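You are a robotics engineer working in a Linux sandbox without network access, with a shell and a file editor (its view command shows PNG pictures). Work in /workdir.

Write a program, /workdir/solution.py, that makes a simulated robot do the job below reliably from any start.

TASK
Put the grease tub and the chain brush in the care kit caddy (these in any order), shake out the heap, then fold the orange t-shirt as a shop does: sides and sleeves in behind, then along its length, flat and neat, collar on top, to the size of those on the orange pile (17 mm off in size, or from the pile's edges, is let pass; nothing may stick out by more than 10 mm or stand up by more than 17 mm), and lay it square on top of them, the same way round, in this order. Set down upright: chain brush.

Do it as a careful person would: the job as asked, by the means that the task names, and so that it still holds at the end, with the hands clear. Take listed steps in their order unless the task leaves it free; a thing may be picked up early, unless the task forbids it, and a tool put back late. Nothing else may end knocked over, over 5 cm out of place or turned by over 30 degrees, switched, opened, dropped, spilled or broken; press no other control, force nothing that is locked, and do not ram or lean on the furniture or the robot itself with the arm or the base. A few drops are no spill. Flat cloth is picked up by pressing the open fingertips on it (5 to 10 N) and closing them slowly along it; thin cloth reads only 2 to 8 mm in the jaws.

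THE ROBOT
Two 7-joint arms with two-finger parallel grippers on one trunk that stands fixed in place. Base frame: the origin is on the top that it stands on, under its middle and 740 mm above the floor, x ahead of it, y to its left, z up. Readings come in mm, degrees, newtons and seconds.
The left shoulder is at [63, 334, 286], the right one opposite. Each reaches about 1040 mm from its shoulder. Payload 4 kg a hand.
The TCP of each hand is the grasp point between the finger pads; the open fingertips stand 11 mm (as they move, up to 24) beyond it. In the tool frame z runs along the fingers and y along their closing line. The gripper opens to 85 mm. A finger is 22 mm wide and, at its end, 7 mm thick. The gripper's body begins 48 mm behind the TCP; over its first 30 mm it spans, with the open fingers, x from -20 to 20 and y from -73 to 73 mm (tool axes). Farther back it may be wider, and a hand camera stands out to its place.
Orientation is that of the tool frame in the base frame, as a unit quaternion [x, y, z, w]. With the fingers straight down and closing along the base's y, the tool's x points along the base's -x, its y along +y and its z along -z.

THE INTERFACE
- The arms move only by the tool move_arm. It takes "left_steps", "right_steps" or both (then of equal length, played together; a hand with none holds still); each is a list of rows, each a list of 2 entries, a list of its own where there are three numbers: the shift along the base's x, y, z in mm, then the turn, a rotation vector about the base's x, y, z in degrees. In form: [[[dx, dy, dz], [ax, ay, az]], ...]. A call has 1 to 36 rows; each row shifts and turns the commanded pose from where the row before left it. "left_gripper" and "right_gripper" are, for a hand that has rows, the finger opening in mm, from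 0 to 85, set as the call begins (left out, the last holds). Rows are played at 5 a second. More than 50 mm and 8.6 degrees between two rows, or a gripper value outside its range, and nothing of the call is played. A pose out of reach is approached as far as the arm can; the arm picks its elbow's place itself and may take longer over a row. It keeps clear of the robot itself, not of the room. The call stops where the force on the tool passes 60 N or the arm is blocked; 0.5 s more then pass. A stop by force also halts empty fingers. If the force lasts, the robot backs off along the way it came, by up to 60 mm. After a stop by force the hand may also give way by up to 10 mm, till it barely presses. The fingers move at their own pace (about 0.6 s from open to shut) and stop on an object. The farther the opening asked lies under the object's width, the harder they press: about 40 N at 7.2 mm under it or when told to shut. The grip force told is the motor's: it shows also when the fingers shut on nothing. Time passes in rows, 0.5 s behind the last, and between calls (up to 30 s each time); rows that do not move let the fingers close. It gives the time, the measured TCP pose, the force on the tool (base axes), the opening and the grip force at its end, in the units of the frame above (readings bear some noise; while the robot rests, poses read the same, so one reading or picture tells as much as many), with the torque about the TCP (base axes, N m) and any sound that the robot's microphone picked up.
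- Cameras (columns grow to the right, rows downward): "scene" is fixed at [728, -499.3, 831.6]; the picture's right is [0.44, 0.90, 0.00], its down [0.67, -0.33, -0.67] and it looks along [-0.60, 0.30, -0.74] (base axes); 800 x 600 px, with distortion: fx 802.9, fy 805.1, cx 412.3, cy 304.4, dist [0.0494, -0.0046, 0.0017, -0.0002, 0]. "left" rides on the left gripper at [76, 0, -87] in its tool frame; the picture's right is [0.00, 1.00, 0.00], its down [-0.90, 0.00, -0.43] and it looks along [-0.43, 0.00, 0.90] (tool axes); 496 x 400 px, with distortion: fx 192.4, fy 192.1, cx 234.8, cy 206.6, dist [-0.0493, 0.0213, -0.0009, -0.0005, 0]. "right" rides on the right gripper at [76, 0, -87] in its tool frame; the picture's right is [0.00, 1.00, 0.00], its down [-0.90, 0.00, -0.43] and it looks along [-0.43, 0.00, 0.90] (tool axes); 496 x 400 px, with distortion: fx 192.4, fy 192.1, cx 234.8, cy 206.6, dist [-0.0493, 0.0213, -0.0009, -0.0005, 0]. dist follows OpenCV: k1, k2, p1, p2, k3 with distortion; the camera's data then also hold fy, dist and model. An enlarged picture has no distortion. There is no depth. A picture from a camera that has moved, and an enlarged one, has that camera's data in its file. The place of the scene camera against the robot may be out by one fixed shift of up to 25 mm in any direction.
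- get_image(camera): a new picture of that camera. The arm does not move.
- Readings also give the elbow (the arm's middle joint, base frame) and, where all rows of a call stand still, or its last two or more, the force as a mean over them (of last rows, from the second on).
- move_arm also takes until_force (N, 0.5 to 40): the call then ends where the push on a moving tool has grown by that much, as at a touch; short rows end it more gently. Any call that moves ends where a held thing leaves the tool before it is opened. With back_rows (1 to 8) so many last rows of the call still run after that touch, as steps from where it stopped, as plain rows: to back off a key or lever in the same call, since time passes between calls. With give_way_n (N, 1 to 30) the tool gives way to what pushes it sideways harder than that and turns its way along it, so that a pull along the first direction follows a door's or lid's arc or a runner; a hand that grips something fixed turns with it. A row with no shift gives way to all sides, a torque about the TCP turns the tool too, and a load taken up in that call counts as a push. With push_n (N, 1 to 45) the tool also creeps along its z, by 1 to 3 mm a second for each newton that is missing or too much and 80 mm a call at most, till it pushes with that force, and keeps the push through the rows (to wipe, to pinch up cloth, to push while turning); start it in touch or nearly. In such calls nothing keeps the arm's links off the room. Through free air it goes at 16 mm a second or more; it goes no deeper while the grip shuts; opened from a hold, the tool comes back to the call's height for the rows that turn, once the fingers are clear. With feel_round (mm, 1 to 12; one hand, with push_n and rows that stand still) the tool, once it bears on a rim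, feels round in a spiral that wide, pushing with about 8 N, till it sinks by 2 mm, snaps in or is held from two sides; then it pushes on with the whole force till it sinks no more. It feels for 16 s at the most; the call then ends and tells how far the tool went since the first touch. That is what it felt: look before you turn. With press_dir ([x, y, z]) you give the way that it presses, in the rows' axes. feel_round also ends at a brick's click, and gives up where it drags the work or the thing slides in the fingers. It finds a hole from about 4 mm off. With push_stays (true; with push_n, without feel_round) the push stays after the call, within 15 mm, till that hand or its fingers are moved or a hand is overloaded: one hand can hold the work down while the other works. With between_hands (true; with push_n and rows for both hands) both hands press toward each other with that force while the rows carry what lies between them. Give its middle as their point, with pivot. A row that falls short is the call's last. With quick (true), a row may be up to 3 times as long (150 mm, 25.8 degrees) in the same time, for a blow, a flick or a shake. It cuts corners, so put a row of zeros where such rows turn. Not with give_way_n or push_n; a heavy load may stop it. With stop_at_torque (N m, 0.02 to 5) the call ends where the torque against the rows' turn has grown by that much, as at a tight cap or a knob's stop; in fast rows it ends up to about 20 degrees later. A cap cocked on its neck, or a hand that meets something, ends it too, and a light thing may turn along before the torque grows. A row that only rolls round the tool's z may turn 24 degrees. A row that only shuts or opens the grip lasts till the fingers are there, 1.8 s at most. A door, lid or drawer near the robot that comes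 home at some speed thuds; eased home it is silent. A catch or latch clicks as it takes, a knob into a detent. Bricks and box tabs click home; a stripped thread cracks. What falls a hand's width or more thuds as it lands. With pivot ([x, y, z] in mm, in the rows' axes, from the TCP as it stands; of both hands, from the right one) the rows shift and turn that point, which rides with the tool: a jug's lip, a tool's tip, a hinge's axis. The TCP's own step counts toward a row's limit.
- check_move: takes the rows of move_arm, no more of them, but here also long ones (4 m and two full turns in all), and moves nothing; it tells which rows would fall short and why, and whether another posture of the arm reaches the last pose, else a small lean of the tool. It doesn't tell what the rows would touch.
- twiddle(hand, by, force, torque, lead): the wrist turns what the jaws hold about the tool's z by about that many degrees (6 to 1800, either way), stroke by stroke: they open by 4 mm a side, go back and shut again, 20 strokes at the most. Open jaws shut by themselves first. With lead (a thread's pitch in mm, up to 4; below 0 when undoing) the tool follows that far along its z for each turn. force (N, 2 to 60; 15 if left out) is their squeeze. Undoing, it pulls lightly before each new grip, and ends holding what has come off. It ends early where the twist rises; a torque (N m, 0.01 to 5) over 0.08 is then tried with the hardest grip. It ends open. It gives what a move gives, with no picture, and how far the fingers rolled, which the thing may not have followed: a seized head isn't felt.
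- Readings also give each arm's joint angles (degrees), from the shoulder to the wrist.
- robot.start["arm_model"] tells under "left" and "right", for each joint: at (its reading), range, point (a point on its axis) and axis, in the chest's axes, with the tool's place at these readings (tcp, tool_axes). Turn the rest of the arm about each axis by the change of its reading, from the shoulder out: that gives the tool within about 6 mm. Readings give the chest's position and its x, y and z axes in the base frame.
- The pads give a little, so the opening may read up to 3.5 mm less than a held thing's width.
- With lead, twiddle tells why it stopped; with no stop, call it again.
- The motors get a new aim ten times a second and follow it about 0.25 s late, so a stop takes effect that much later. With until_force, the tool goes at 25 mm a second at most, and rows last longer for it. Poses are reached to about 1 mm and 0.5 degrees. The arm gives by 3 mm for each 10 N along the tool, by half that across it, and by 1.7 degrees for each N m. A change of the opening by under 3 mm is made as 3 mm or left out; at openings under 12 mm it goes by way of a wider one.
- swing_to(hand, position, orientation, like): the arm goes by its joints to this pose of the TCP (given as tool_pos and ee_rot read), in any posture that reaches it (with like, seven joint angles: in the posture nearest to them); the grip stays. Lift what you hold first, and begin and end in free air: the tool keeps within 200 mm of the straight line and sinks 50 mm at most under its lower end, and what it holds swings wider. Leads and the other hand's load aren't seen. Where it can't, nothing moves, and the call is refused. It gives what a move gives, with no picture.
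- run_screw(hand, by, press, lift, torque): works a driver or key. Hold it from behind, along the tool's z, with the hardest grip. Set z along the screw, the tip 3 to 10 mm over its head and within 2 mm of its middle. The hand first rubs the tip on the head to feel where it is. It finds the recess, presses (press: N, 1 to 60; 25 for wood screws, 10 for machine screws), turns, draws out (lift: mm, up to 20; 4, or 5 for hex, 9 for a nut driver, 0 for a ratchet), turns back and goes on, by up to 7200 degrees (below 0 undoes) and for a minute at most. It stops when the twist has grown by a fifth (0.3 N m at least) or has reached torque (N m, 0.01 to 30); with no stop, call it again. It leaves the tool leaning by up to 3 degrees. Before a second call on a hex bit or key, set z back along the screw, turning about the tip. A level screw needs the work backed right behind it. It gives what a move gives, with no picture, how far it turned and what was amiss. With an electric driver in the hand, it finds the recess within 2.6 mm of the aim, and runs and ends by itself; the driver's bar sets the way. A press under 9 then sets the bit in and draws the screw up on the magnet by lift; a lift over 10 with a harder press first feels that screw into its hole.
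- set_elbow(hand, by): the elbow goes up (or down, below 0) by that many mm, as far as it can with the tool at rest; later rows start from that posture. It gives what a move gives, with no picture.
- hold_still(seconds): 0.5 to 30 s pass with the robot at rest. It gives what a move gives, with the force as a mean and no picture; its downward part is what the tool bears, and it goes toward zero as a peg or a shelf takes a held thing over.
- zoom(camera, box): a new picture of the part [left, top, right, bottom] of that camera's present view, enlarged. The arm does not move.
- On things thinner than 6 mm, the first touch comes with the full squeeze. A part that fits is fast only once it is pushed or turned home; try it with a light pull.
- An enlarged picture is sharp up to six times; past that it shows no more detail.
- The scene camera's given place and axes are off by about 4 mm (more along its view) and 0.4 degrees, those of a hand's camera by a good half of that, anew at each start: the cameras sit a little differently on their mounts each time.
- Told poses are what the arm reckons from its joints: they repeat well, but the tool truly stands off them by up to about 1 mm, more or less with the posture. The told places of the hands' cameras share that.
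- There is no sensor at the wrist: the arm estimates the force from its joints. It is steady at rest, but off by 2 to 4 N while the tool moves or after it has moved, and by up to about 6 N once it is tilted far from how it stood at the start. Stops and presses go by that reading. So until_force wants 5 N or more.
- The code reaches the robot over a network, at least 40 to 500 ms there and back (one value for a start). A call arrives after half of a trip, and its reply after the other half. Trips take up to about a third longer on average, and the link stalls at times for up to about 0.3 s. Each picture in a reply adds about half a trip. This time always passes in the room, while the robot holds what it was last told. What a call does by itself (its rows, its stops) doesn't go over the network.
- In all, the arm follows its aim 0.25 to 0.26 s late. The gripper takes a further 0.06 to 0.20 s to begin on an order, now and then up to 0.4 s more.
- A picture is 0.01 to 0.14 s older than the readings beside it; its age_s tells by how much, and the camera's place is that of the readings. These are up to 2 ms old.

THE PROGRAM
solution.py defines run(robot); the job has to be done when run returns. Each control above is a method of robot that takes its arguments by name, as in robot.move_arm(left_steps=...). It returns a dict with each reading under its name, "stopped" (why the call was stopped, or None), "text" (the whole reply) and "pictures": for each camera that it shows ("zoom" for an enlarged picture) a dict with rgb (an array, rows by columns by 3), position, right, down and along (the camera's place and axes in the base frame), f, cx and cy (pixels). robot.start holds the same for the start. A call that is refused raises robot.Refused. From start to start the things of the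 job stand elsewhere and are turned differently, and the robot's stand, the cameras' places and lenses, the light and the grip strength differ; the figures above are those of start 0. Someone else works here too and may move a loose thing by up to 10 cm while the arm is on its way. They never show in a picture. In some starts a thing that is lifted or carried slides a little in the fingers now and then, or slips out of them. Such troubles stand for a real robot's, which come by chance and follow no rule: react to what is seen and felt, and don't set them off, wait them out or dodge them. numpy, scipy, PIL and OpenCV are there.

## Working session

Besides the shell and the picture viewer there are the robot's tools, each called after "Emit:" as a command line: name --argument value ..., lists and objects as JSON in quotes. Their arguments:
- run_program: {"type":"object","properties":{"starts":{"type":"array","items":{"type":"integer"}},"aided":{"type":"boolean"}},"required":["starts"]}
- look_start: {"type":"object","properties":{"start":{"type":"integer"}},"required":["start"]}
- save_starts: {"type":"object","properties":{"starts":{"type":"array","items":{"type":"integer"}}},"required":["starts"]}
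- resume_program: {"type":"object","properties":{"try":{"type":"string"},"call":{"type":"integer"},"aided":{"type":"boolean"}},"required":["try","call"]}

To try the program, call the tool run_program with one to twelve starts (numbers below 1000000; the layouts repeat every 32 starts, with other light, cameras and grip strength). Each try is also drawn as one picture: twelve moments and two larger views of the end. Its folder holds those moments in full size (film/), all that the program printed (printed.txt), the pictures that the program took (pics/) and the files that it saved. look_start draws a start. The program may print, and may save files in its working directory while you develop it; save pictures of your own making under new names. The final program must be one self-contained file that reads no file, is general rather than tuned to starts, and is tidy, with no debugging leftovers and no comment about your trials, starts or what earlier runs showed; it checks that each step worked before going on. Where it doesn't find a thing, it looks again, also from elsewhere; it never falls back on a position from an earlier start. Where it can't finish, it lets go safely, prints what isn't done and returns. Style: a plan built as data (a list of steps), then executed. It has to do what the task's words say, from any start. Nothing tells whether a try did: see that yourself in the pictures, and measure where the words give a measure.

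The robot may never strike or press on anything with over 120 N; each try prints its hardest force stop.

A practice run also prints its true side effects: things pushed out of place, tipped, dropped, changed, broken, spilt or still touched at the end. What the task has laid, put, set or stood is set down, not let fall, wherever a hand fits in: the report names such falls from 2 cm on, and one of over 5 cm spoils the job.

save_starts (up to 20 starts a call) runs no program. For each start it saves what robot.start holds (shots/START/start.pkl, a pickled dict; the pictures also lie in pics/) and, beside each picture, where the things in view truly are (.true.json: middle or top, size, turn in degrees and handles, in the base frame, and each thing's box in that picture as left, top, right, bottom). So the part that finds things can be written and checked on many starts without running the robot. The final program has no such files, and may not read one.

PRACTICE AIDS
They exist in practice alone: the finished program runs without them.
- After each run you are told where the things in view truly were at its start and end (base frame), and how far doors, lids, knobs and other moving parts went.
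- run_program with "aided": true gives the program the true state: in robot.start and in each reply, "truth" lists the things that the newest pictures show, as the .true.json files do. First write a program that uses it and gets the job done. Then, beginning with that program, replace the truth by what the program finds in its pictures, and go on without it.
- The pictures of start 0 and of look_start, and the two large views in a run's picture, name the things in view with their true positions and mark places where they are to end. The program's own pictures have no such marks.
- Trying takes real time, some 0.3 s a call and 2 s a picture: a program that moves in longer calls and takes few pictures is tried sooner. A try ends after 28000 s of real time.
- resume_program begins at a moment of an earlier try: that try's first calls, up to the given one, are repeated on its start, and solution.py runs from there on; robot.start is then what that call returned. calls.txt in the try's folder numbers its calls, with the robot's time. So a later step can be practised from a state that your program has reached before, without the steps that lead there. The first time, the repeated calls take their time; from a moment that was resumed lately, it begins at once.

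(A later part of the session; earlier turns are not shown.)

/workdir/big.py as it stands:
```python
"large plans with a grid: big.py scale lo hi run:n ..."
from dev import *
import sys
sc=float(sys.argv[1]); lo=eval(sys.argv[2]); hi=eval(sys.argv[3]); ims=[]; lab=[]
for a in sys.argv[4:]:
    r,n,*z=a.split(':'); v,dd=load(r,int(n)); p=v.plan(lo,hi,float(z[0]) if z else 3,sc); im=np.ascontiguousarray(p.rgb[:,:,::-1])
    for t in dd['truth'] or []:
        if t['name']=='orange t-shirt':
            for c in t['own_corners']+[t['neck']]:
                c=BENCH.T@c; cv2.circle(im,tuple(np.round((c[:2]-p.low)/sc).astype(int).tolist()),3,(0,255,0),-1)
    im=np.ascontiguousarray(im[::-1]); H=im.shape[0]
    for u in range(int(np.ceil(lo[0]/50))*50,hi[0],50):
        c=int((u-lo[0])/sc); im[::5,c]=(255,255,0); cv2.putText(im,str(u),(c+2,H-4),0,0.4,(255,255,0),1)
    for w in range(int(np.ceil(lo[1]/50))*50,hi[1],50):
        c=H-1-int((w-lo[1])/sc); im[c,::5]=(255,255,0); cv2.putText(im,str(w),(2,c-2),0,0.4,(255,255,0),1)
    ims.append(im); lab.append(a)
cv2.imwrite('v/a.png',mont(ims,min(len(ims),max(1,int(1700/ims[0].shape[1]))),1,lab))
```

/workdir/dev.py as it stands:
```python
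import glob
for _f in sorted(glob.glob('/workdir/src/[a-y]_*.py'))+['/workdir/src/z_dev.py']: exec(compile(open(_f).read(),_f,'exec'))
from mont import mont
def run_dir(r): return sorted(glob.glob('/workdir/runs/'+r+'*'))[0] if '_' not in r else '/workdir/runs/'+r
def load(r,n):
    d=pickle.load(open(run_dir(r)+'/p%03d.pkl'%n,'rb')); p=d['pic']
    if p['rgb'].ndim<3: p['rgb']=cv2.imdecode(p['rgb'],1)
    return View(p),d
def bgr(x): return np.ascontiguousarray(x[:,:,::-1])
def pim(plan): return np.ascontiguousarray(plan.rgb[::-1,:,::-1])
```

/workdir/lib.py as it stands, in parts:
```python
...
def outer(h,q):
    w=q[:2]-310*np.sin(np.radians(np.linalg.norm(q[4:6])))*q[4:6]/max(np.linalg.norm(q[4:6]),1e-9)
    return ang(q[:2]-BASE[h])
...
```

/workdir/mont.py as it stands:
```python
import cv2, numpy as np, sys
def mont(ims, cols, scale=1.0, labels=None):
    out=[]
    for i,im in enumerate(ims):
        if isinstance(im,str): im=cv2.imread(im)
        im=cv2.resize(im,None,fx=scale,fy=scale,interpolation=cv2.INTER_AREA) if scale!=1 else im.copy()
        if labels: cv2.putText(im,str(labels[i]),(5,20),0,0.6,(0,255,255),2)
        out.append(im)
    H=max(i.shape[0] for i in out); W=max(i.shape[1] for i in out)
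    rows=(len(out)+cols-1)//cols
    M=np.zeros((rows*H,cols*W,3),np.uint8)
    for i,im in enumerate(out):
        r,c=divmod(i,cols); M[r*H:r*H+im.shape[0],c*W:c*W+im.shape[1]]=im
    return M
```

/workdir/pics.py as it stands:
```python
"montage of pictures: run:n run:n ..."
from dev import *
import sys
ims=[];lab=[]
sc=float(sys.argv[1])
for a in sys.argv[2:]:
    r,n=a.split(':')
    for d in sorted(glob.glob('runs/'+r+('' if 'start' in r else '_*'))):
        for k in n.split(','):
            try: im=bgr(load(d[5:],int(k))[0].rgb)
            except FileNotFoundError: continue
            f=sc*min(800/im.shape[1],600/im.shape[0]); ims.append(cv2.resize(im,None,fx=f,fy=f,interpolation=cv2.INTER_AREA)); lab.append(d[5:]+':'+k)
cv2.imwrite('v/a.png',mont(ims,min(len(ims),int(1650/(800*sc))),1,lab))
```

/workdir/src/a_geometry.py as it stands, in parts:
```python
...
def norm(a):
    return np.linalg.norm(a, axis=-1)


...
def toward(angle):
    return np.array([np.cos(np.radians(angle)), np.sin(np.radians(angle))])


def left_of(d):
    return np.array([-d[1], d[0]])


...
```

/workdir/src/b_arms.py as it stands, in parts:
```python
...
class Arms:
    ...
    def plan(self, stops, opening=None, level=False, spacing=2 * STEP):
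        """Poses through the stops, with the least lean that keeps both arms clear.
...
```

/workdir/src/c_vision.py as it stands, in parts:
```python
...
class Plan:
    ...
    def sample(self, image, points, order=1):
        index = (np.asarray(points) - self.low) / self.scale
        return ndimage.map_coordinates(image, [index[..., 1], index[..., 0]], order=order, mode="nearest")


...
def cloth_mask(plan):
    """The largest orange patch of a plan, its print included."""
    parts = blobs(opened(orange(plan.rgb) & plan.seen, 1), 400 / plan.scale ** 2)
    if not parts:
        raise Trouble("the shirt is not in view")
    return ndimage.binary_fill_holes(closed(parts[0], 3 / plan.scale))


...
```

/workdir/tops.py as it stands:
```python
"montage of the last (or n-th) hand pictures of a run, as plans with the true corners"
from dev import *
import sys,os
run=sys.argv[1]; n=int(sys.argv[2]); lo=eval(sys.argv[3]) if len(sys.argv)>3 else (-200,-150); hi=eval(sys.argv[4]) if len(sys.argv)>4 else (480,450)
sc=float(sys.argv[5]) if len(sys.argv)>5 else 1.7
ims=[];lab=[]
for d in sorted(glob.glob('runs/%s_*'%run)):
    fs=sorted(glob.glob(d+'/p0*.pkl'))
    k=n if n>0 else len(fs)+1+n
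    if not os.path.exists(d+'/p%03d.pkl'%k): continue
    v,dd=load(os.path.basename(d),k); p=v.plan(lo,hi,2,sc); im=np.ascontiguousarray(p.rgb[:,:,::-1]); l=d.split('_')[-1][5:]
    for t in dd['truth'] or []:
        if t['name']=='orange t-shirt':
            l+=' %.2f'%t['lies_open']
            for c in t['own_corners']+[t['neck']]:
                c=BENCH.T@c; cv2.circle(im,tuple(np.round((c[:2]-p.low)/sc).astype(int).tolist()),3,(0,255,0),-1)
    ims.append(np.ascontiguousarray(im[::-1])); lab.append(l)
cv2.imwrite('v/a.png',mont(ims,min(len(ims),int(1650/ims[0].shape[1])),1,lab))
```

Emit:
run_program --starts '[1,2,4,5,11,15,30,0]' --aided true

```text
start 1: the program ran to its end; ended at 114 s after 47 calls; force stops 0; side effects: none; picture: runs/018_start1/film.png
truly, at the start (base frame, mm): grease tub middle [354.0, -359.0, 19.0], turned -55.0 degrees; care kit caddy top [375.0, -542.0, 4.0], turned -45.0 degrees; chain brush middle [296.0, -424.0, 18.0], turned -60.0 degrees; orange t-shirt middle [402.0, -88.0, 22.0], its own corners (two of the hem, then the upper outer ends) [[354.0, -59.0, 3.0], [409.0, -89.0, 2.0], [368.0, -150.0, 1.0], [473.0, 12.0, 2.0]], the middle of its top edge [457.0, -107.0, 2.0], 22% lying open; care kit caddy middle [405.0, -511.0, 11.0], turned -45.0 degrees; oil bottle middle [391.0, -320.0, 44.0], turned -45.0 degrees; bottle cap middle [248.0, -463.0, 10.0], turned -45.0 degrees; wash bottle middle [435.0, -276.0, 49.0], turned -45.0 degrees; bottle cap middle [214.0, -497.0, 10.0], turned -45.0 degrees; yellow polishing cloth middle [588.0, -296.0, 16.0], its own corners [[612.0, -311.0, 1.0], [546.0, -372.0, 1.0], [654.0, -355.0, 48.0], [689.0, -218.0, 1.0]], 27% lying open
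truly, at the end (base frame, mm): grease tub middle [354.0, -359.0, 19.0], turned -55.0 degrees; care kit caddy top [375.0, -542.0, 4.0], turned -45.0 degrees; chain brush middle [296.0, -424.0, 18.0], turned -60.0 degrees; orange t-shirt middle [299.0, -7.0, 6.0], its own corners (two of the hem, then the upper outer ends) [[68.0, 90.0, 10.0], [330.0, 219.0, 16.0], [533.0, 33.0, 1.0], [176.0, -161.0, 3.0]], the middle of its top edge [399.0, -184.0, 6.0], 87% lying open; bottle cap middle [248.0, -463.0, 10.0], turned -45.0 degrees; oil bottle middle [391.0, -320.0, 44.0], turned -45.0 degrees; bottle cap middle [214.0, -497.0, 10.0], turned -45.0 degrees; wash bottle middle [435.0, -276.0, 49.0], turned -45.0 degrees; care kit caddy middle [405.0, -511.0, 11.0], turned -45.0 degrees

start 2: the program ran to its end; ended at 110 s after 48 calls; force stops 0; side effects: none; picture: runs/018_start2/film.png
truly, at the start (base frame, mm): grease tub middle [289.0, -304.0, 19.0], turned -46.0 degrees; care kit caddy top [304.0, -471.0, 4.0], turned -45.0 degrees; chain brush middle [212.0, -334.0, 18.0], turned -53.0 degrees; orange t-shirt middle [325.0, 12.0, 22.0], its own corners (two of the hem, then the upper outer ends) [[270.0, 20.0, 3.0], [331.0, 15.0, 2.0], [319.0, -58.0, 1.0], [350.0, 133.0, 2.0]], the middle of its top edge [382.0, 17.0, 2.0], 22% lying open; care kit caddy middle [334.0, -441.0, 11.0], turned -45.0 degrees; wash bottle middle [364.0, -206.0, 49.0], turned -45.0 degrees; yellow polishing cloth middle [517.0, -226.0, 16.0], its own corners [[541.0, -240.0, 1.0], [475.0, -301.0, 1.0], [583.0, -285.0, 48.0], [618.0, -148.0, 1.0]], 27% lying open; oil bottle middle [320.0, -250.0, 44.0], turned -45.0 degrees; bottle cap middle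 [177.0, -392.0, 10.0], turned -45.0 degrees
truly, at the end (base frame, mm): grease tub middle [289.0, -304.0, 19.0], turned -46.0 degrees; care kit caddy top [304.0, -471.0, 4.0], turned -45.0 degrees; chain brush middle [212.0, -334.0, 18.0], turned -53.0 degrees; orange t-shirt middle [240.0, 47.0, 6.0], its own corners (two of the hem, then the upper outer ends) [[1.0, 152.0, 16.0], [260.0, 298.0, 12.0], [457.0, 69.0, 6.0], [104.0, -90.0, 11.0]], the middle of its top edge [344.0, -131.0, 6.0], 89% lying open; bottle cap middle [177.0, -392.0, 10.0], turned -45.0 degrees; care kit caddy middle [334.0, -441.0, 11.0], turned -45.0 degrees; oil bottle middle [320.0, -250.0, 44.0], turned -45.0 degrees; bottle cap middle [144.0, -426.0, 10.0], turned -45.0 degrees; wash bottle middle [364.0, -206.0, 49.0], turned -45.0 degrees; yellow polishing cloth middle [517.0, -226.0, 16.0], its own corners [[541.0, -240.0, 1.0], [475.0, -301.0, 1.0], [583.0, -285.0, 48.0], [618.0, -148.0, 1.0]], 27% lying open

start 4: the program ran to its end; ended at 108 s after 47 calls; force stops 0; side effects: none; picture: runs/018_start4/film.png
truly, at the start (base frame, mm): grease tub middle [284.0, -301.0, 19.0], turned -38.0 degrees; care kit caddy top [304.0, -471.0, 4.0], turned -45.0 degrees; chain brush middle [210.0, -347.0, 18.0], turned -47.0 degrees; orange t-shirt middle [338.0, 0.0, 22.0], its own corners (two of the hem, then the upper outer ends) [[293.0, 32.0, 3.0], [346.0, 0.0, 2.0], [302.0, -59.0, 1.0], [416.0, 96.0, 2.0]], the middle of its top edge [392.0, -21.0, 2.0], 22% lying open; care kit caddy middle [334.0, -441.0, 11.0], turned -45.0 degrees; wash bottle middle [364.0, -206.0, 49.0], turned -45.0 degrees; yellow polishing cloth middle [517.0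, -226.0, 16.0], its own corners [[541.0, -240.0, 1.0], [475.0, -301.0, 1.0], [583.0, -285.0, 48.0], [618.0, -148.0, 1.0]], 27% lying open; oil bottle middle [320.0, -250.0, 44.0], turned -45.0 degrees
truly, at the end (base frame, mm): grease tub middle [284.0, -301.0, 19.0], turned -38.0 degrees; care kit caddy top [304.0, -471.0, 4.0], turned -45.0 degrees; chain brush middle [210.0, -347.0, 18.0], turned -47.0 degrees; orange t-shirt middle [251.0, 37.0, 6.0], its own corners (two of the hem, then the upper outer ends) [[9.0, 147.0, 12.0], [278.0, 303.0, 13.0], [424.0, 52.0, 8.0], [155.0, -103.0, 3.0]], the middle of its top edge [351.0, -141.0, 8.0], 91% lying open; bottle cap middle [177.0, -392.0, 10.0], turned -45.0 degrees; care kit caddy middle [334.0, -441.0, 11.0], turned -45.0 degrees; oil bottle middle [320.0, -250.0, 44.0], turned -45.0 degrees; bottle cap middle [144.0, -426.0, 10.0], turned -45.0 degrees; wash bottle middle [364.0, -206.0, 49.0], turned -45.0 degrees; yellow polishing cloth middle [517.0, -226.0, 16.0], its own corners [[541.0, -240.0, 1.0], [475.0, -301.0, 1.0], [583.0, -285.0, 48.0], [618.0, -148.0, 1.0]], 27% lying open

start 5: the program ran to its end; ended at 109 s after 47 calls; force stops 0; side effects: none; picture: runs/018_start5/film.png
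truly, at the start (base frame, mm): grease tub middle [275.0, -295.0, 19.0], turned -45.0 degrees; care kit caddy top [304.0, -471.0, 4.0], turned -45.0 degrees; chain brush middle [236.0, -365.0, 18.0], turned -43.0 degrees; orange t-shirt middle [350.0, 29.0, 22.0], its own corners (two of the hem, then the upper outer ends) [[310.0, 68.0, 3.0], [357.0, 27.0, 2.0], [304.0, -24.0, 1.0], [442.0, 111.0, 1.0]], the middle of its top edge [400.0, -1.0, 2.0], 22% lying open; care kit caddy middle [335.0, -440.0, 11.0], turned -45.0 degrees; wash bottle middle [364.0, -206.0, 49.0], turned -45.0 degrees; oil bottle middle [320.0, -250.0, 44.0], turned -45.0 degrees; bottle cap middle [178.0, -392.0, 10.0], turned -45.0 degrees; yellow polishing cloth middle [517.0, -225.0, 16.0], its own corners [[541.0, -240.0, 1.0], [476.0, -301.0, 1.0], [583.0, -285.0, 48.0], [618.0, -147.0, 1.0]], 27% lying open; bottle cap middle [144.0, -426.0, 10.0], turned -45.0 degrees
truly, at the end (base frame, mm): grease tub middle [275.0, -295.0, 19.0], turned -45.0 degrees; care kit caddy top [304.0, -471.0, 4.0], turned -45.0 degrees; chain brush middle [236.0, -365.0, 18.0], turned -43.0 degrees; orange t-shirt middle [227.0, 23.0, 7.0], its own corners (two of the hem, then the upper outer ends) [[-14.0, 127.0, 14.0], [194.0, 258.0, 11.0], [459.0, 77.0, 12.0], [149.0, -178.0, 17.0]], the middle of its top edge [338.0, -141.0, 3.0], 84% lying open; bottle cap middle [178.0, -392.0, 10.0], turned -45.0 degrees; care kit caddy middle [335.0, -440.0, 11.0], turned -45.0 degrees; oil bottle middle [320.0, -250.0, 44.0], turned -45.0 degrees; bottle cap middle [144.0, -426.0, 10.0], turned -45.0 degrees; wash bottle middle [364.0, -206.0, 49.0], turned -45.0 degrees; yellow polishing cloth middle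 [517.0, -225.0, 16.0], its own corners [[541.0, -240.0, 1.0], [476.0, -301.0, 1.0], [583.0, -285.0, 48.0], [618.0, -147.0, 1.0]], 27% lying open

start 11: the program ran to its end; ended at 110 s after 46 calls; force stops 0; side effects: none; picture: runs/018_start11/film.png
truly, at the start (base frame, mm): grease tub middle [276.0, -302.0, 19.0], turned -38.0 degrees; care kit caddy top [304.0, -471.0, 4.0], turned -45.0 degrees; chain brush middle [229.0, -352.0, 18.0], turned -41.0 degrees; orange t-shirt middle [322.0, 13.0, 22.0], its own corners (two of the hem, then the upper outer ends) [[267.0, 25.0, 3.0], [329.0, 16.0, 2.0], [311.0, -56.0, 1.0], [356.0, 132.0, 2.0]], the middle of its top edge [380.0, 14.0, 2.0], 22% lying open; wash bottle middle [364.0, -206.0, 49.0], turned -45.0 degrees; oil bottle middle [320.0, -250.0, 44.0], turned -45.0 degrees; care kit caddy middle [335.0, -440.0, 11.0], turned -45.0 degrees; yellow polishing cloth middle [517.0, -225.0, 16.0], its own corners [[541.0, -240.0, 1.0], [476.0, -301.0, 1.0], [583.0, -285.0, 48.0], [618.0, -147.0, 1.0]], 27% lying open; bottle cap middle [178.0, -392.0, 10.0], turned -45.0 degrees; bottle cap middle [144.0, -426.0, 10.0], turned -45.0 degrees
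truly, at the end (base frame, mm): grease tub middle [276.0, -302.0, 19.0], turned -38.0 degrees; care kit caddy top [304.0, -471.0, 4.0], turned -45.0 degrees; chain brush middle [229.0, -352.0, 18.0], turned -41.0 degrees; orange t-shirt middle [250.0, 45.0, 6.0], its own corners (two of the hem, then the upper outer ends) [[5.0, 140.0, 15.0], [266.0, 295.0, 18.0], [439.0, 93.0, 10.0], [117.0, -119.0, 9.0]], the middle of its top edge [363.0, -129.0, 8.0], 88% lying open; bottle cap middle [178.0, -392.0, 10.0], turned -45.0 degrees; care kit caddy middle [335.0, -440.0, 11.0], turned -45.0 degrees; oil bottle middle [320.0, -250.0, 44.0], turned -45.0 degrees; bottle cap middle [144.0, -426.0, 10.0], turned -45.0 degrees; wash bottle middle [364.0, -206.0, 49.0], turned -45.0 degrees; yellow polishing cloth middle [517.0, -225.0, 16.0], its own corners [[541.0, -240.0, 1.0], [476.0, -301.0, 1.0], [583.0, -285.0, 48.0], [618.0, -147.0, 1.0]], 27% lying open

start 15: the program ran to its end; ended at 117 s after 49 calls; force stops 0; side effects: none; picture: runs/018_start15/film.png
truly, at the start (base frame, mm): grease tub middle [285.0, -312.0, 19.0], turned -43.0 degrees; care kit caddy top [304.0, -471.0, 4.0], turned -45.0 degrees; chain brush middle [217.0, -343.0, 18.0], turned -52.0 degrees; orange t-shirt middle [369.0, 2.0, 22.0], its own corners (two of the hem, then the upper outer ends) [[317.0, 21.0, 3.0], [376.0, 3.0, 2.0], [348.0, -65.0, 1.0], [419.0, 114.0, 1.0]], the middle of its top edge [426.0, -6.0, 2.0], 22% lying open; wash bottle middle [364.0, -206.0, 49.0], turned -45.0 degrees; yellow polishing cloth middle [517.0, -225.0, 16.0], its own corners [[541.0, -240.0, 1.0], [476.0, -301.0, 1.0], [583.0, -285.0, 48.0], [618.0, -147.0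, 1.0]], 27% lying open; oil bottle middle [320.0, -250.0, 44.0], turned -45.0 degrees; care kit caddy middle [335.0, -440.0, 11.0], turned -45.0 degrees; bottle cap middle [178.0, -392.0, 10.0], turned -45.0 degrees; bottle cap middle [144.0, -426.0, 10.0], turned -45.0 degrees
truly, at the end (base frame, mm): grease tub middle [285.0, -312.0, 19.0], turned -43.0 degrees; care kit caddy top [304.0, -471.0, 4.0], turned -45.0 degrees; chain brush middle [217.0, -343.0, 18.0], turned -52.0 degrees; orange t-shirt middle [246.0, 50.0, 6.0], its own corners (two of the hem, then the upper outer ends) [[5.0, 136.0, 10.0], [285.0, 284.0, 11.0], [474.0, 68.0, 1.0], [149.0, -76.0, 3.0]], the middle of its top edge [345.0, -128.0, 5.0], 88% lying open; bottle cap middle [178.0, -392.0, 10.0], turned -45.0 degrees; care kit caddy middle [335.0, -440.0, 11.0], turned -45.0 degrees; oil bottle middle [320.0, -250.0, 44.0], turned -45.0 degrees; bottle cap middle [144.0, -426.0, 10.0], turned -45.0 degrees; wash bottle middle [364.0, -206.0, 49.0], turned -45.0 degrees; yellow polishing cloth middle [517.0, -225.0, 16.0], its own corners [[541.0, -240.0, 1.0], [476.0, -301.0, 1.0], [583.0, -285.0, 48.0], [618.0, -147.0, 1.0]], 27% lying open

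start 30: the program ran to its end; ended at 110 s after 49 calls; force stops 0; side effects: none; picture: runs/018_start30/film.png
truly, at the start (base frame, mm): grease tub middle [273.0, -294.0, 19.0], turned -81.0 degrees; care kit caddy top [304.0, -471.0, 4.0], turned -45.0 degrees; chain brush middle [205.0, -340.0, 18.0], turned -41.0 degrees; orange t-shirt middle [306.0, 16.0, 22.0], its own corners (two of the hem, then the upper outer ends) [[262.0, 49.0, 3.0], [314.0, 15.0, 2.0], [268.0, -43.0, 1.0], [386.0, 109.0, 2.0]], the middle of its top edge [359.0, -8.0, 2.0], 22% lying open; care kit caddy middle [335.0, -440.0, 11.0], turned -45.0 degrees; wash bottle middle [364.0, -206.0, 49.0], turned -45.0 degrees; yellow polishing cloth middle [517.0, -225.0, 16.0], its own corners [[541.0, -240.0, 1.0], [476.0, -301.0, 1.0], [583.0, -285.0, 48.0], [618.0, -147.0, 1.0]], 27% lying open; bottle cap middle [178.0, -392.0, 10.0], turned -45.0 degrees; bottle cap middle [144.0, -426.0, 10.0], turned -45.0 degrees; oil bottle middle [320.0, -250.0, 44.0], turned -45.0 degrees
truly, at the end (base frame, mm): grease tub middle [273.0, -294.0, 19.0], turned -81.0 degrees; care kit caddy top [304.0, -471.0, 4.0], turned -45.0 degrees; chain brush middle [205.0, -340.0, 18.0], turned -41.0 degrees; orange t-shirt middle [246.0, 38.0, 7.0], its own corners (two of the hem, then the upper outer ends) [[11.0, 143.0, 14.0], [278.0, 285.0, 12.0], [460.0, 59.0, 8.0], [141.0, -85.0, 3.0]], the middle of its top edge [347.0, -141.0, 4.0], 85% lying open; bottle cap middle [178.0, -392.0, 10.0], turned -45.0 degrees; care kit caddy middle [335.0, -440.0, 11.0], turned -45.0 degrees; oil bottle middle [320.0, -250.0, 44.0], turned -45.0 degrees; bottle cap middle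 [144.0, -426.0, 10.0], turned -45.0 degrees; wash bottle middle [364.0, -206.0, 49.0], turned -45.0 degrees; yellow polishing cloth middle [517.0, -225.0, 16.0], its own corners [[541.0, -240.0, 1.0], [476.0, -301.0, 1.0], [583.0, -285.0, 48.0], [618.0, -147.0, 1.0]], 27% lying open

start 0: the program crashed; ended at 117 s after 45 calls; force stops 0; side effects: club tee is still touched; picture: runs/018_start0/film.png
truly, at the start (base frame, mm): grease tub middle [244.0, -254.0, 19.0], turned -53.0 degrees; care kit caddy top [268.0, -436.0, 4.0], turned -45.0 degrees; chain brush middle [182.0, -317.0, 18.0], turned -50.0 degrees; orange t-shirt middle [267.0, 55.0, 22.0], its own corners (two of the hem, then the upper outer ends) [[224.0, 89.0, 3.0], [274.0, 54.0, 2.0], [227.0, -3.0, 1.0], [350.0, 146.0, 2.0]], the middle of its top edge [320.0, 30.0, 2.0], 22% lying open; yellow polishing cloth middle [482.0, -190.0, 16.0], its own corners [[506.0, -205.0, 1.0], [440.0, -266.0, 1.0], [548.0, -249.0, 48.0], [583.0, -112.0, 1.0]], 27% lying open; care kit caddy middle [299.0, -405.0, 11.0], turned -45.0 degrees; wash bottle middle [329.0, -170.0, 49.0], turned -45.0 degrees; oil bottle middle [285.0, -214.0, 44.0], turned -45.0 degrees; bottle cap middle [142.0, -357.0, 10.0], turned -45.0 degrees; bottle cap middle [108.0, -391.0, 10.0], turned -45.0 degrees
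truly, at the end (base frame, mm): grease tub middle [244.0, -254.0, 19.0], turned -53.0 degrees; care kit caddy top [268.0, -436.0, 4.0], turned -45.0 degrees; chain brush middle [182.0, -317.0, 18.0], turned -50.0 degrees; orange t-shirt middle [214.0, 78.0, 7.0], its own corners (two of the hem, then the upper outer ends) [[-14.0, 149.0, 11.0], [270.0, 287.0, 15.0], [394.0, 97.0, 5.0], [90.0, -53.0, 3.0]], the middle of its top edge [307.0, -99.0, 5.0], 82% lying open; folded orange t-shirt middle [-231.0, 289.0, 31.0], turned -60.0 degrees; folded orange t-shirt middle [-243.0, 289.0, 52.0], turned -61.0 degrees; folded orange t-shirt middle [-241.0, 292.0, 10.0], turned -63.0 degrees
Traceback (most recent call last):
  File "solution.py", line 670, in run
    hem(arms, corners, variant, bottle)
    ~~~^^^^^^^^^^^^^^^^^^^^^^^^^^^^^^^^
  File "solution.py", line 735, in hem
    arms.go({hand: moved(arms.aim[hand], -25 * a) for hand in HANDS}, step=12)
    ~~~~~~~^^^^^^^^^^^^^^^^^^^^^^^^^^^^^^^^^^^^^^^^^^^^^^^^^^^^^^^^^^^^^^^^^^^
  File "solution.py", line 343, in go
    raise Trouble(reply["stopped"] or "a pose was out of reach")
<run_path>.Trouble: stopped in row 1 (left hand): the arm was blocked (upper arm on something outside); the commanded pose is now the measured one
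```

```bash
cd /workdir && python3 tops.py 018 -2 "(-150,-130)" "(480,450)" 1.55
```

```text
(no output)
```

View /workdir/v/a.png

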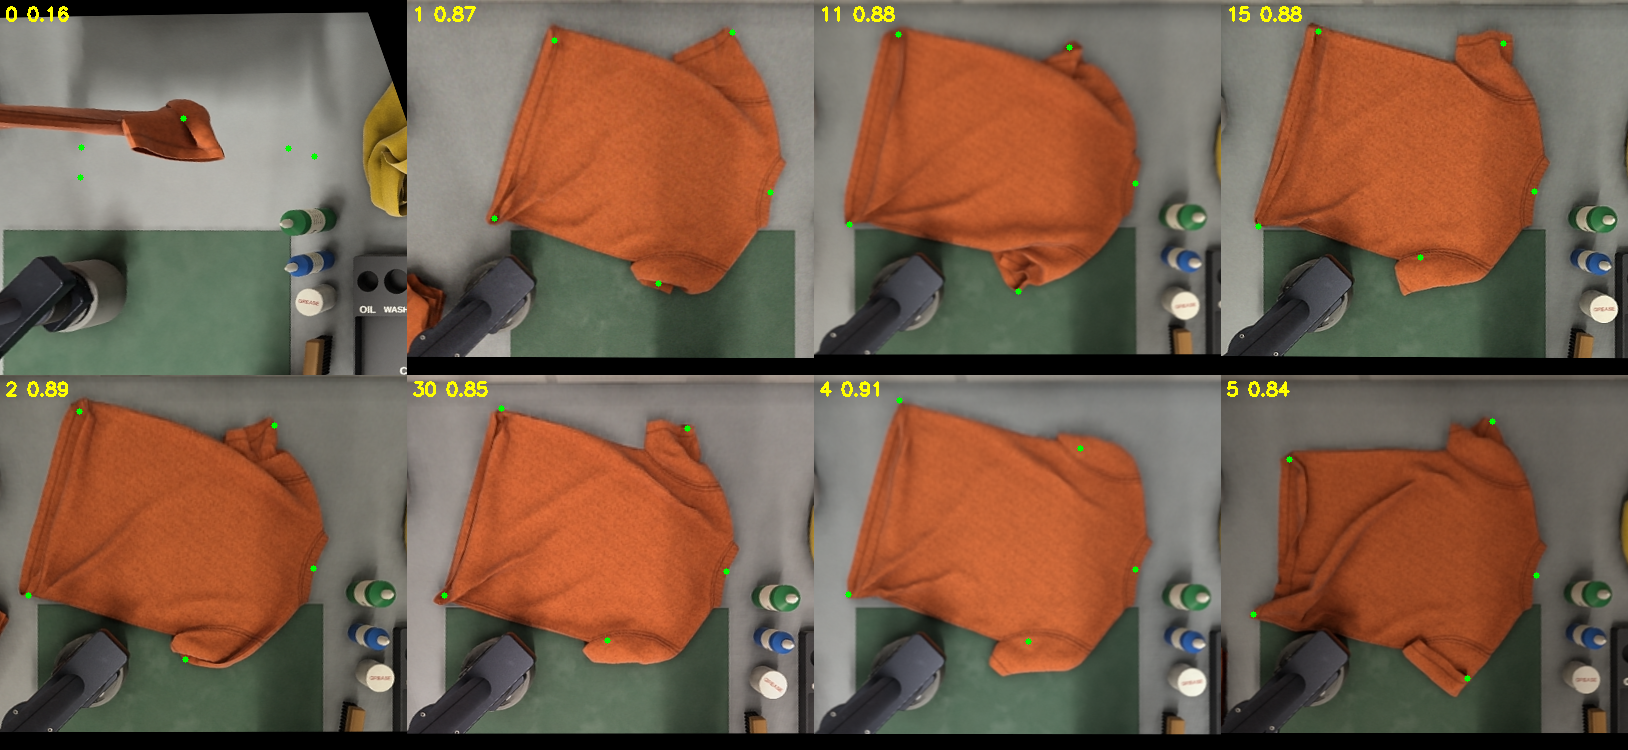

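```bash
cd /workdir && for s in 0 5 4; do echo == $s; sed -n '/#3[2-9]/,$p' runs/018_start$s/log.txt | grep -v "pic\| r " | cut -c1-160; done; grep -h "^#4[0-4] r" runs/018_start4/log.txt | cut -c1-150; python3 big.py 0.7 "(-130,70)" "(60,420)" 018_start2:12 018_start4:12 018_start11:12 018_start15:12 018_start30:12 018_start5:12
```

```text
== 0
#33 untwist right [ 23.  42. -29.  80.  21.  64.  83.] [39. 38.  1. 81. -0. 61. 99.] 84.0 [-0.1 -0.3 -0.6 -0.3 -0.1  0.2] time_s: 84.0
   > the left upper arm leant on something, up to 44 N
   > hardest press of base, trunk or arm so far: 44 N
== 5
#32 untwist right [ 26.  42. -25.  79.  19.  59.  85.] [ 40.  39.   2.  80.  -2.  57. 101.] 79.8 [-0.4  0.6 -0.1  0.1 -0.2 -0. ] time_s: 79.8
== 4
#41 r 18 r 21 t98.1 [-79, 103, 5, 73, 0, 0] e1.1 F [0, 3, -1] gap 1.5  sw-15 q7 -89 
#42 r  2 r  9 t100.0 [-78, 103, 5, 73, 0, 0] e0.8 F [0, 2, -1] gap 23.6  sw-15 q7 -88 
#43 r  3 r  7 t101.3 [-102, 112, 6, 73, 0, 0] e0.7 F [-2, 2, -1] gap 23.6  sw-15 q7 -88 
#44 r 20 r 10 t107.0 [480, -99, 298, 30, 0, 0] e1.9 F [0, 2, 1] gap 39.5  sw-8 q7 -2 TIGHT {'things': (7, 0)}
```

View /workdir/v/a.png

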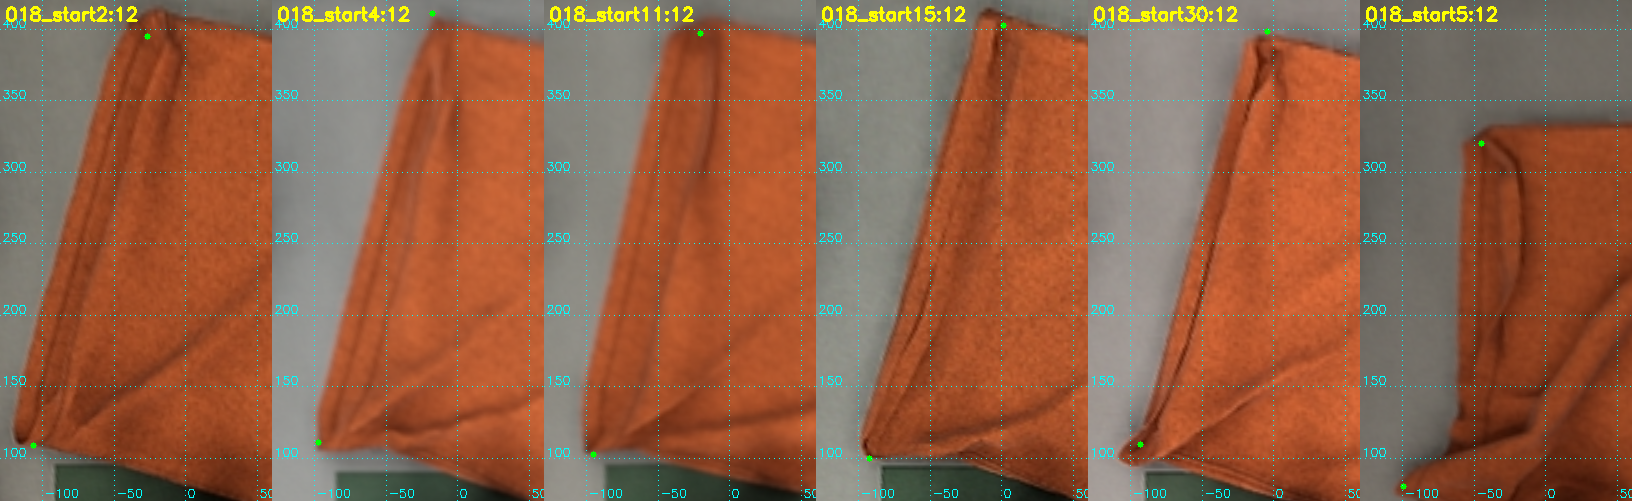

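```bash
cd /workdir && for s in 0 5; do echo == $s; sed -n '/#3[3-9]/,$p' runs/018_start$s/log.txt | grep -v "pic\|^#[0-9]* r " | cut -c1-160; done; for s in 1 2 4 11 15 30; do grep -h "variant" runs/018_start$s/log.txt; grep -h " 18 r\| 17 r" runs/018_start$s/log.txt | tail -2 | cut -c1-110; done; python3 pics.py 0.5 018_start2:9,10 018_start4:9,10 018_start15:9,10 018_start11:9,10
```

```text
== 0
#33 untwist right [ 23.  42. -29.  80.  21.  64.  83.] [39. 38.  1. 81. -0. 61. 99.] 84.0 [-0.1 -0.3 -0.6 -0.3 -0.1  0.2] time_s: 84.0
#34 l  5 r  6 t85.6 [49, 331, 2, 3, -4, 0] e1.6 F [0, 0, 6] gap 35.9  sw0 q7 8 
#35 l  2 r 11 t87.8 [49, 331, 3, 2, -4, 0] e2.4 F [0, -2, 6] gap 3.6  sw0 q7 8 
#36 l 12 r 17 t91.1 [-12, 320, 479, 0, 3, 2] e1.0 F [2, 0, -2] gap 3.6  sw-4 q7 14 
#37 l  6 r 12 t93.6 [-12, 320, 479, 0, 3, 2] e1.0 F [0, 0, -1] gap 3.6 {'quick': True} sw-4 q7 15 
#38 l 24 r 24 t99.2 [-11, 220, 480, 0, 4, 0] e0.4 F [0, 0, 0] gap 3.6  sw-18 q7 -4 
#40 l 17 r 21 t104.2 [310, 287, 470, -107, 7, 4] e1.8 F [1, 0, 1] gap 3.2  sw5 q7 105 
#41 l  8 r 12 t107.3 [368, 268, 424, -107, 8, 0] e0.9 F [1, -1, -1] gap 3.2  sw5 q7 104 
#43 l 18 r 18 t111.8 [-29, 389, 7, -107, -17, 17] e1.4 F [1, 0, 6] gap 3.2  sw-2 q7 71 
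#44 l  2 r  8 t114.1 [-30, 389, 8, -107, -17, 17] e2.4 F [1, 0, 4] gap 24.9  sw-2 q7 71 
   > the left upper arm leant on something, up to 44 N
   > hardest press of base, trunk or arm so far: 44 N
#45 l  3 r 10 t117.0 [-29, 387, 10, -108, -16, 17] e26.1 F [0, 0, 0] gap 24.3  sw15 q7 48 TIGHT {'joints': (-1, 3), 'wall': (2, 3)}
== 5
#33 l  5 r  5 t81.4 [38, 350, 2, 4, -4, 0] e1.8 F [0, 1, 10] gap 29.9  sw0 q7 16 
#34 l  2 r  7 t82.8 [39, 350, 2, 4, -4, 0] e2.2 F [0, 0, 9] gap 2.0  sw0 q7 16 
#35 l 12 r 16 t85.9 [38, 320, 479, 0, 4, 0] e1.5 F [0, 0, -2] gap 2.0  sw0 q7 12 
#36 l  6 r 12 t88.4 [39, 320, 480, 0, 4, 0] e0.5 F [-1, 2, 0] gap 2.0 {'quick': True} sw0 q7 11 
#38 l 19 r 20 t93.1 [348, 285, 469, -107, 11, 7] e0.8 F [0, 2, 0] gap 2.0  sw0 q7 106 
#39 l  8 r  9 t95.4 [405, 268, 424, -107, 13, 3] e1.2 F [0, 2, 1] gap 2.0  sw1 q7 105 
#41 l 18 r 21 t99.8 [8, 390, 7, -107, -12, 21] e1.4 F [1, 0, 9] gap 2.0  sw-8 q7 70 
#42 l  2 r 10 t102.0 [8, 390, 9, -107, -12, 21] e3.3 F [0, -2, 3] gap 24.4  sw-8 q7 71 
#43 l  3 r  6 t103.2 [-14, 396, 7, -107, -12, 21] e1.4 F [3, -2, 6] gap 25.5  sw-6 q7 57 TIGHT {'joints': (7, 3)}
#44 l 20 r 14 t108.9 [150, 202, 448, -90, 0, 0] e1.4 F [-1, 3, 0] gap 40.5  sw1 q7 76 TIGHT {'joints': (7, 0)}
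bottle 502.70981156687753 variant 0
#41 l 18 r 22 t103.9 [86, 389, 7, -107, 0, 18] e2.3 F [2, -1, 9] gap 2.3  sw-9 q7 56 
#41 r 18 r 22 t103.9 [-4, 104, 6, 73, 3, -13] e0.3 F [1, -1, 1] gap 2.1  sw-19 q7 -72 
bottle 403.0077554195743 variant 3
#42 l 18 r 17 t101.2 [9, 390, 7, -107, -12, 21] e1.7 F [1, 0, 5] gap 2.2  sw-9 q7 74 
#42 r 18 r 17 t101.2 [-79, 104, 6, 73, 0, 0] e1.2 F [2, 0, 2] gap 1.5  sw-15 q7 -88 
bottle 403.0077554195743 variant 2
#41 l 18 r 21 t98.1 [10, 389, 6, -107, -12, 21] e1.5 F [0, -1, 6] gap 1.5  sw-9 q7 73 
#41 r 18 r 21 t98.1 [-79, 103, 5, 73, 0, 0] e1.1 F [0, 3, -1] gap 1.5  sw-15 q7 -89 
bottle 403.0077554195743 variant 4
#40 l 18 r 23 t98.8 [10, 389, 7, -107, -12, 21] e2.0 F [0, 0, 6] gap 2.3  sw-12 q7 81 
#40 r 18 r 23 t98.8 [-78, 104, 6, 73, 0, 0] e0.4 F [-1, -1, 1] gap 2.3  sw-18 q7 -93 
bottle 403.0077554195743 variant 1
#43 l 18 r 24 t107.0 [9, 389, 7, -107, -12, 21] e0.9 F [0, 0, 4] gap 3.1  sw-5 q7 65 
#43 r 18 r 24 t107.0 [-78, 104, 5, 73, 0, 0] e1.2 F [2, 2, 1] gap 2.7  sw-15 q7 -89 
bottle 403.0077554195743 variant 0
#43 l 18 r 23 t101.1 [10, 389, 7, -107, -12, 21] e1.7 F [1, 0, 12] gap 2.3  sw-8 q7 72 
#43 r 18 r 23 t101.1 [-79, 104, 7, 73, 0, 0] e1.1 F [0, -1, 5] gap 2.3  sw-15 q7 -87 
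```

View /workdir/v/a.png

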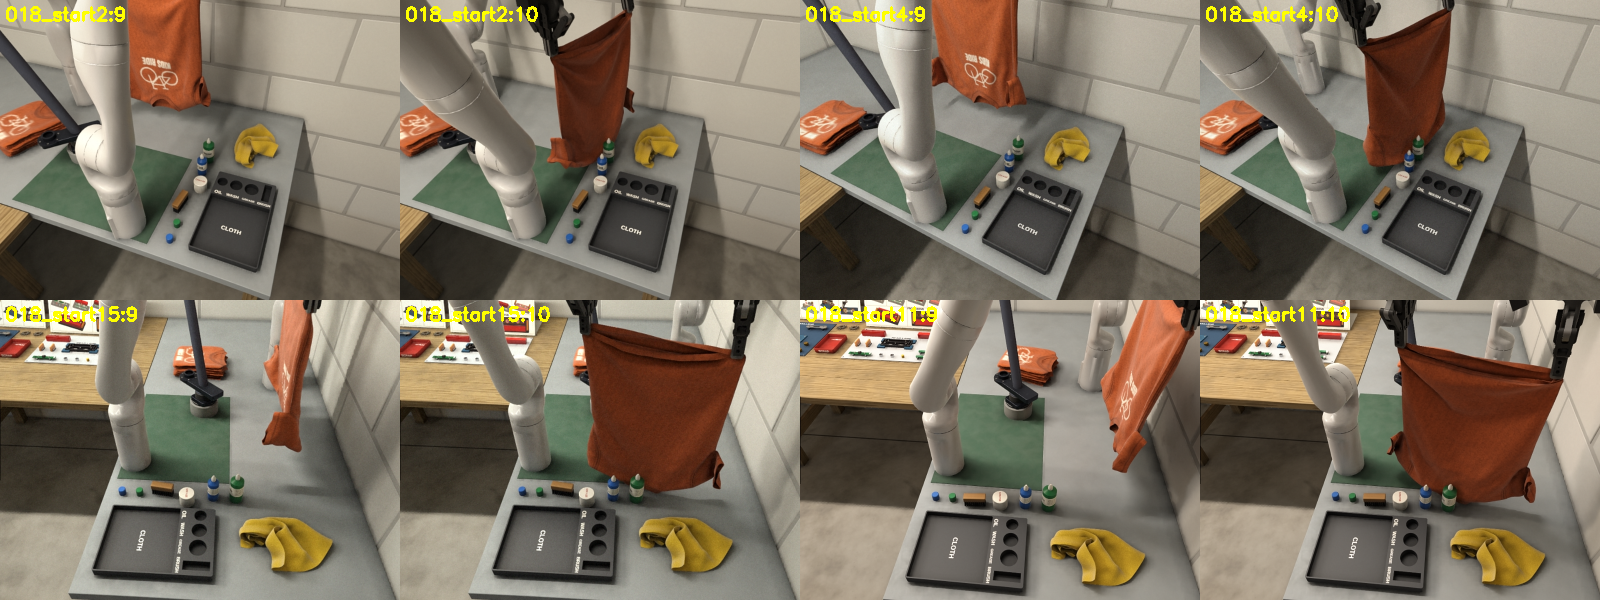

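```bash
cd /workdir && grep -h "^#4[1-4] r" runs/018_start5/log.txt | cut -c1-150; sed -n '/^def run/,$p' runs/016_start2/solution.py | tail -42; python3 tops.py 016 -2 "(-150,-130)" "(480,450)" 1.55
```

```text
#41 r 18 r 21 t99.8 [-78, 103, 5, 73, 0, 0] e1.0 F [1, 1, -1] gap 2.0  sw-14 q7 -86 
#42 r  2 r 10 t102.0 [-77, 104, 5, 73, 0, 0] e1.1 F [1, 1, -2] gap 23.5  sw-14 q7 -86 
#43 r  3 r  6 t103.2 [-102, 111, 6, 73, 0, 0] e0.6 F [1, 0, -2] gap 24.0  sw-14 q7 -86 
#44 r 20 r 14 t108.9 [480, -99, 299, 30, 0, 0] e1.6 F [0, 0, -2] gap 40.0  sw-9 q7 -3 TIGHT {'things': (7, 0)}

def sleeves(arms, spot, out):
    yaw = nearest_yaw("left", spot, heading(out), 60)
    arms.travel({"left": [*spot, 150, yaw]})
    pinch(arms, {"left": (*spot, yaw)})
    arms.travel({"left": [[*spot, 146, yaw], [-30, 290, 406, 0]], "right": [[400, 350, 226, 0], [440, 290, 406, 0]]})
    shake(arms, toward(90))
    arms.travel({"left": [[-30, 350, 376, 0], [-30, 340, 316, 0], [-30, 200, 186, 0], [-10, 170, 21, 0]],
                 "right": [[440, 350, 376, 0], [440, 340, 316, 0], [435, 200, 186, 0]]}, step=40)
    arms.grip(["left"], 40)
    arms.travel({"left": [[-10, 170, 156, 0], viewpoint((270, 340), 360, -90)]})


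def side(arms, spot, out, variant, bottle):
    yaw = nearest_yaw("left", spot, heading(out), -90)
    pinch(arms, {"left": (*spot, yaw)})
    tilt = (100, 60, 100)[variant]
    shift = (0, 0, 80)[variant]
    span = np.sqrt(312 ** 2 - tilt ** 2)
    arms.travel({"left": [[*(spot + [-30, -10]), 120, yaw], [200, 370, 330, -45], [100, 300, 520 - tilt, 0]],
                 "right": [[435, 220, 250, 0], [440, 270, 380, 45], [100 + span, 300, 520, 90]]})
    shake(arms, toward(90))
    L = np.array([-72 + 0.55 * (bottle - 403), 118])
    R = L + 312 * toward(-35 + 0.06 * max(bottle - 403, 0))
    SL = np.array([L[0] + 95 + shift, 400])
    SR = SL + [span, 0]
    arms.travel({"left": [*SL, 490 - tilt, 0], "right": [*SR, 490, 90]}, step=25)
    arms.look("scene")
    left, right = [], []
    for H in (460, 400, 330, 260, 190, 110, 60, 10):
        h = max(H - tilt, 10)
        r = R + (SR - R) * (H - 10) / 460
        l = L + (SL - L) * min((h - 10) / 275, 1)
        if H > 150:
            l[0] = r[0] - np.sqrt(312 ** 2 - (H - h) ** 2 - (r[1] - l[1]) ** 2)
        turn = heading(r - l)
        left.append([*l, h, turn * 0.5])
        right.append([*r, H, 90 + turn])
    log(np.round(left), np.round(right))
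    arms.travel({"left": left, "right": right}, step=40)
    arms.grip(HANDS, 40)
    arms.travel({"left": [moved(arms.aim["left"][:4], up=100), viewpoint((150, 170), 560, -90)], "right": [moved(arms.aim["right"][:4], up=150), [480, -100, 300, 30]]})
```

View /workdir/v/a.png

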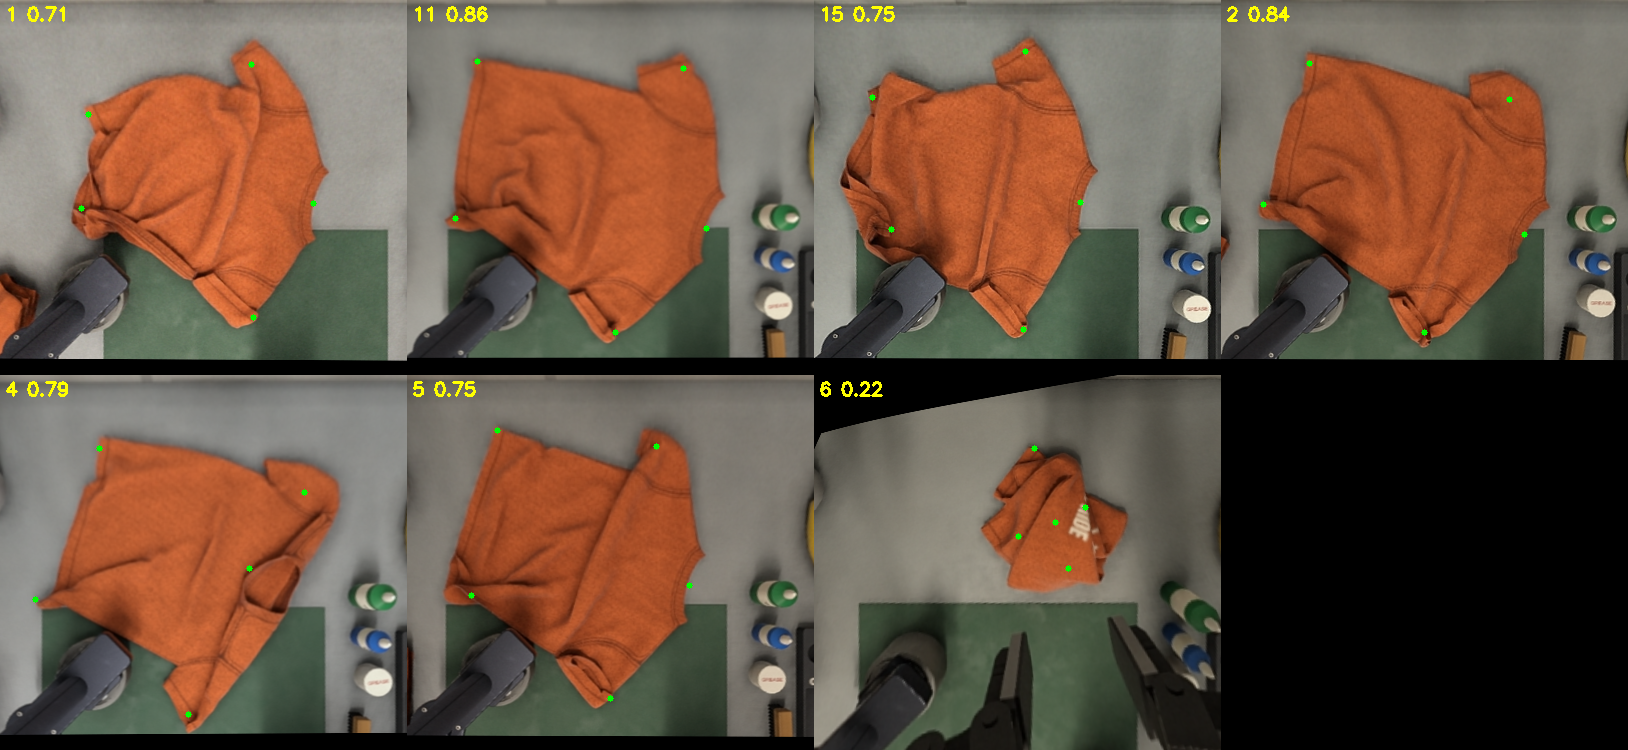

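```bash
cd /workdir && cat > src/e_shirt.py <<'E'


# ---------------------------------------------------------------------------------------------
# The shirt's own frame: x across it, y from the hem to the collar, the origin at the collar's top
# ---------------------------------------------------------------------------------------------
HALF_BODY, BODY_LENGTH, NECK_HALF = 157.0, 440.0, 55.0


class Frame:
    """A place and a direction on the bench."""

    def __init__(self, origin, angle):
        self.origin, self.angle = np.array(origin, float), angle
        self.along = toward(angle)
        self.across = left_of(self.along)

    def place(self, x, y):
        return self.origin + np.multiply.outer(x, self.across) + np.multiply.outer(y, self.along)

    def own(self, points):
        return (np.asarray(points) - self.origin) @ np.column_stack([self.across, self.along])


def depth_map(plan, mask):
    """How far each place lies inside a patch (mm), below zero outside it."""
    inside, outside = ndimage.distance_transform_edt(mask), ndimage.distance_transform_edt(~mask)
    return ndimage.gaussian_filter(np.where(mask, inside - 0.5, 0.5 - outside), 1) * plan.scale


def fit_outline(plan, mask, outline, guess):
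    """The frame in which the points of an outline lie best on the patch's edge, and how far off each is."""
    depth = depth_map(plan, mask)

    def misfit(p):
        return plan.sample(depth, Frame(p[:2], p[2]).place(*outline.T))

    p = [*guess.origin, guess.angle]
    for scale in (15, 4):
        p = least_squares(misfit, p, loss="cauchy", f_scale=scale, x_scale=[1, 1, 0.3], diff_step=1e-3).x
    return Frame(p[:2], p[2]), misfit(p)


def both_sides(*lines):
    half = np.vstack([np.linspace(a, b, int(norm(np.subtract(b, a)) / 10) + 2) for a, b in lines])
    return np.vstack([half, half * [-1, 1]])


SPREAD = both_sides([(HALF_BODY, -400), (HALF_BODY, -220)], [(NECK_HALF + 15, -17), (130, -42)], [(0, -12), (30, -9)])
E
cat > t4.py <<'E'
from dev import *
ims=[];lab=[]
import sys
for a in sys.argv[1:]:
    r,n=a.split(':'); v,d=load(r,int(n)); p=v.plan((-200,-150),(560,450),4,1); m=cloth_mask(p)
    c=p.grid[m].mean(0); F,e=fit_outline(p,m,SPREAD,Frame(c+200*toward(-17),-17))
    print(a,F.origin.round(),round(F.angle,1),np.percentile(abs(e),[50,80]).round(1))
    X,Y=np.meshgrid(np.arange(-270,270,1.),np.arange(30,-470,-1.)); P=F.place(X,Y)
    im=np.stack([p.sample(p.rgb[...,k],P) for k in (2,1,0)],-1).astype(np.uint8).copy()
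    for x in range(-250,251,50): im[::5,x+270]=(255,255,0); cv2.putText(im,str(x),(x+272,495),0,0.35,(255,255,0),1)
    for y in range(-450,1,50): im[30-y,::5]=(255,255,0); cv2.putText(im,str(y),(0,28-y),0,0.35,(255,255,0),1)
    for x,y in SPREAD: cv2.circle(im,(int(x+270),int(30-y)),1,(0,255,0),-1)
    ims.append(im); lab.append(a)
cv2.imwrite('v/a.png',mont(ims,3,1,lab))
E
python3 t4.py 018_start4:12 018_start1:12 018_start15:12 018_start2:12 016_start11:10 017_start5:11
```

```text
018_start4:12 [361. 141.] -16.1 [1.5 3.2]
018_start1:12 [423. 143.] -16.8 [1.  2.2]
018_start15:12 [347. 151.] -15.5 [1.1 1.8]
018_start2:12 [344. 143.] -16.5 [2. 3.]
016_start11:10 [338. 128.] -10.9 [ 2.4 10.4]
017_start5:11 [297. 150.] -19.7 [2.3 6.3]
```

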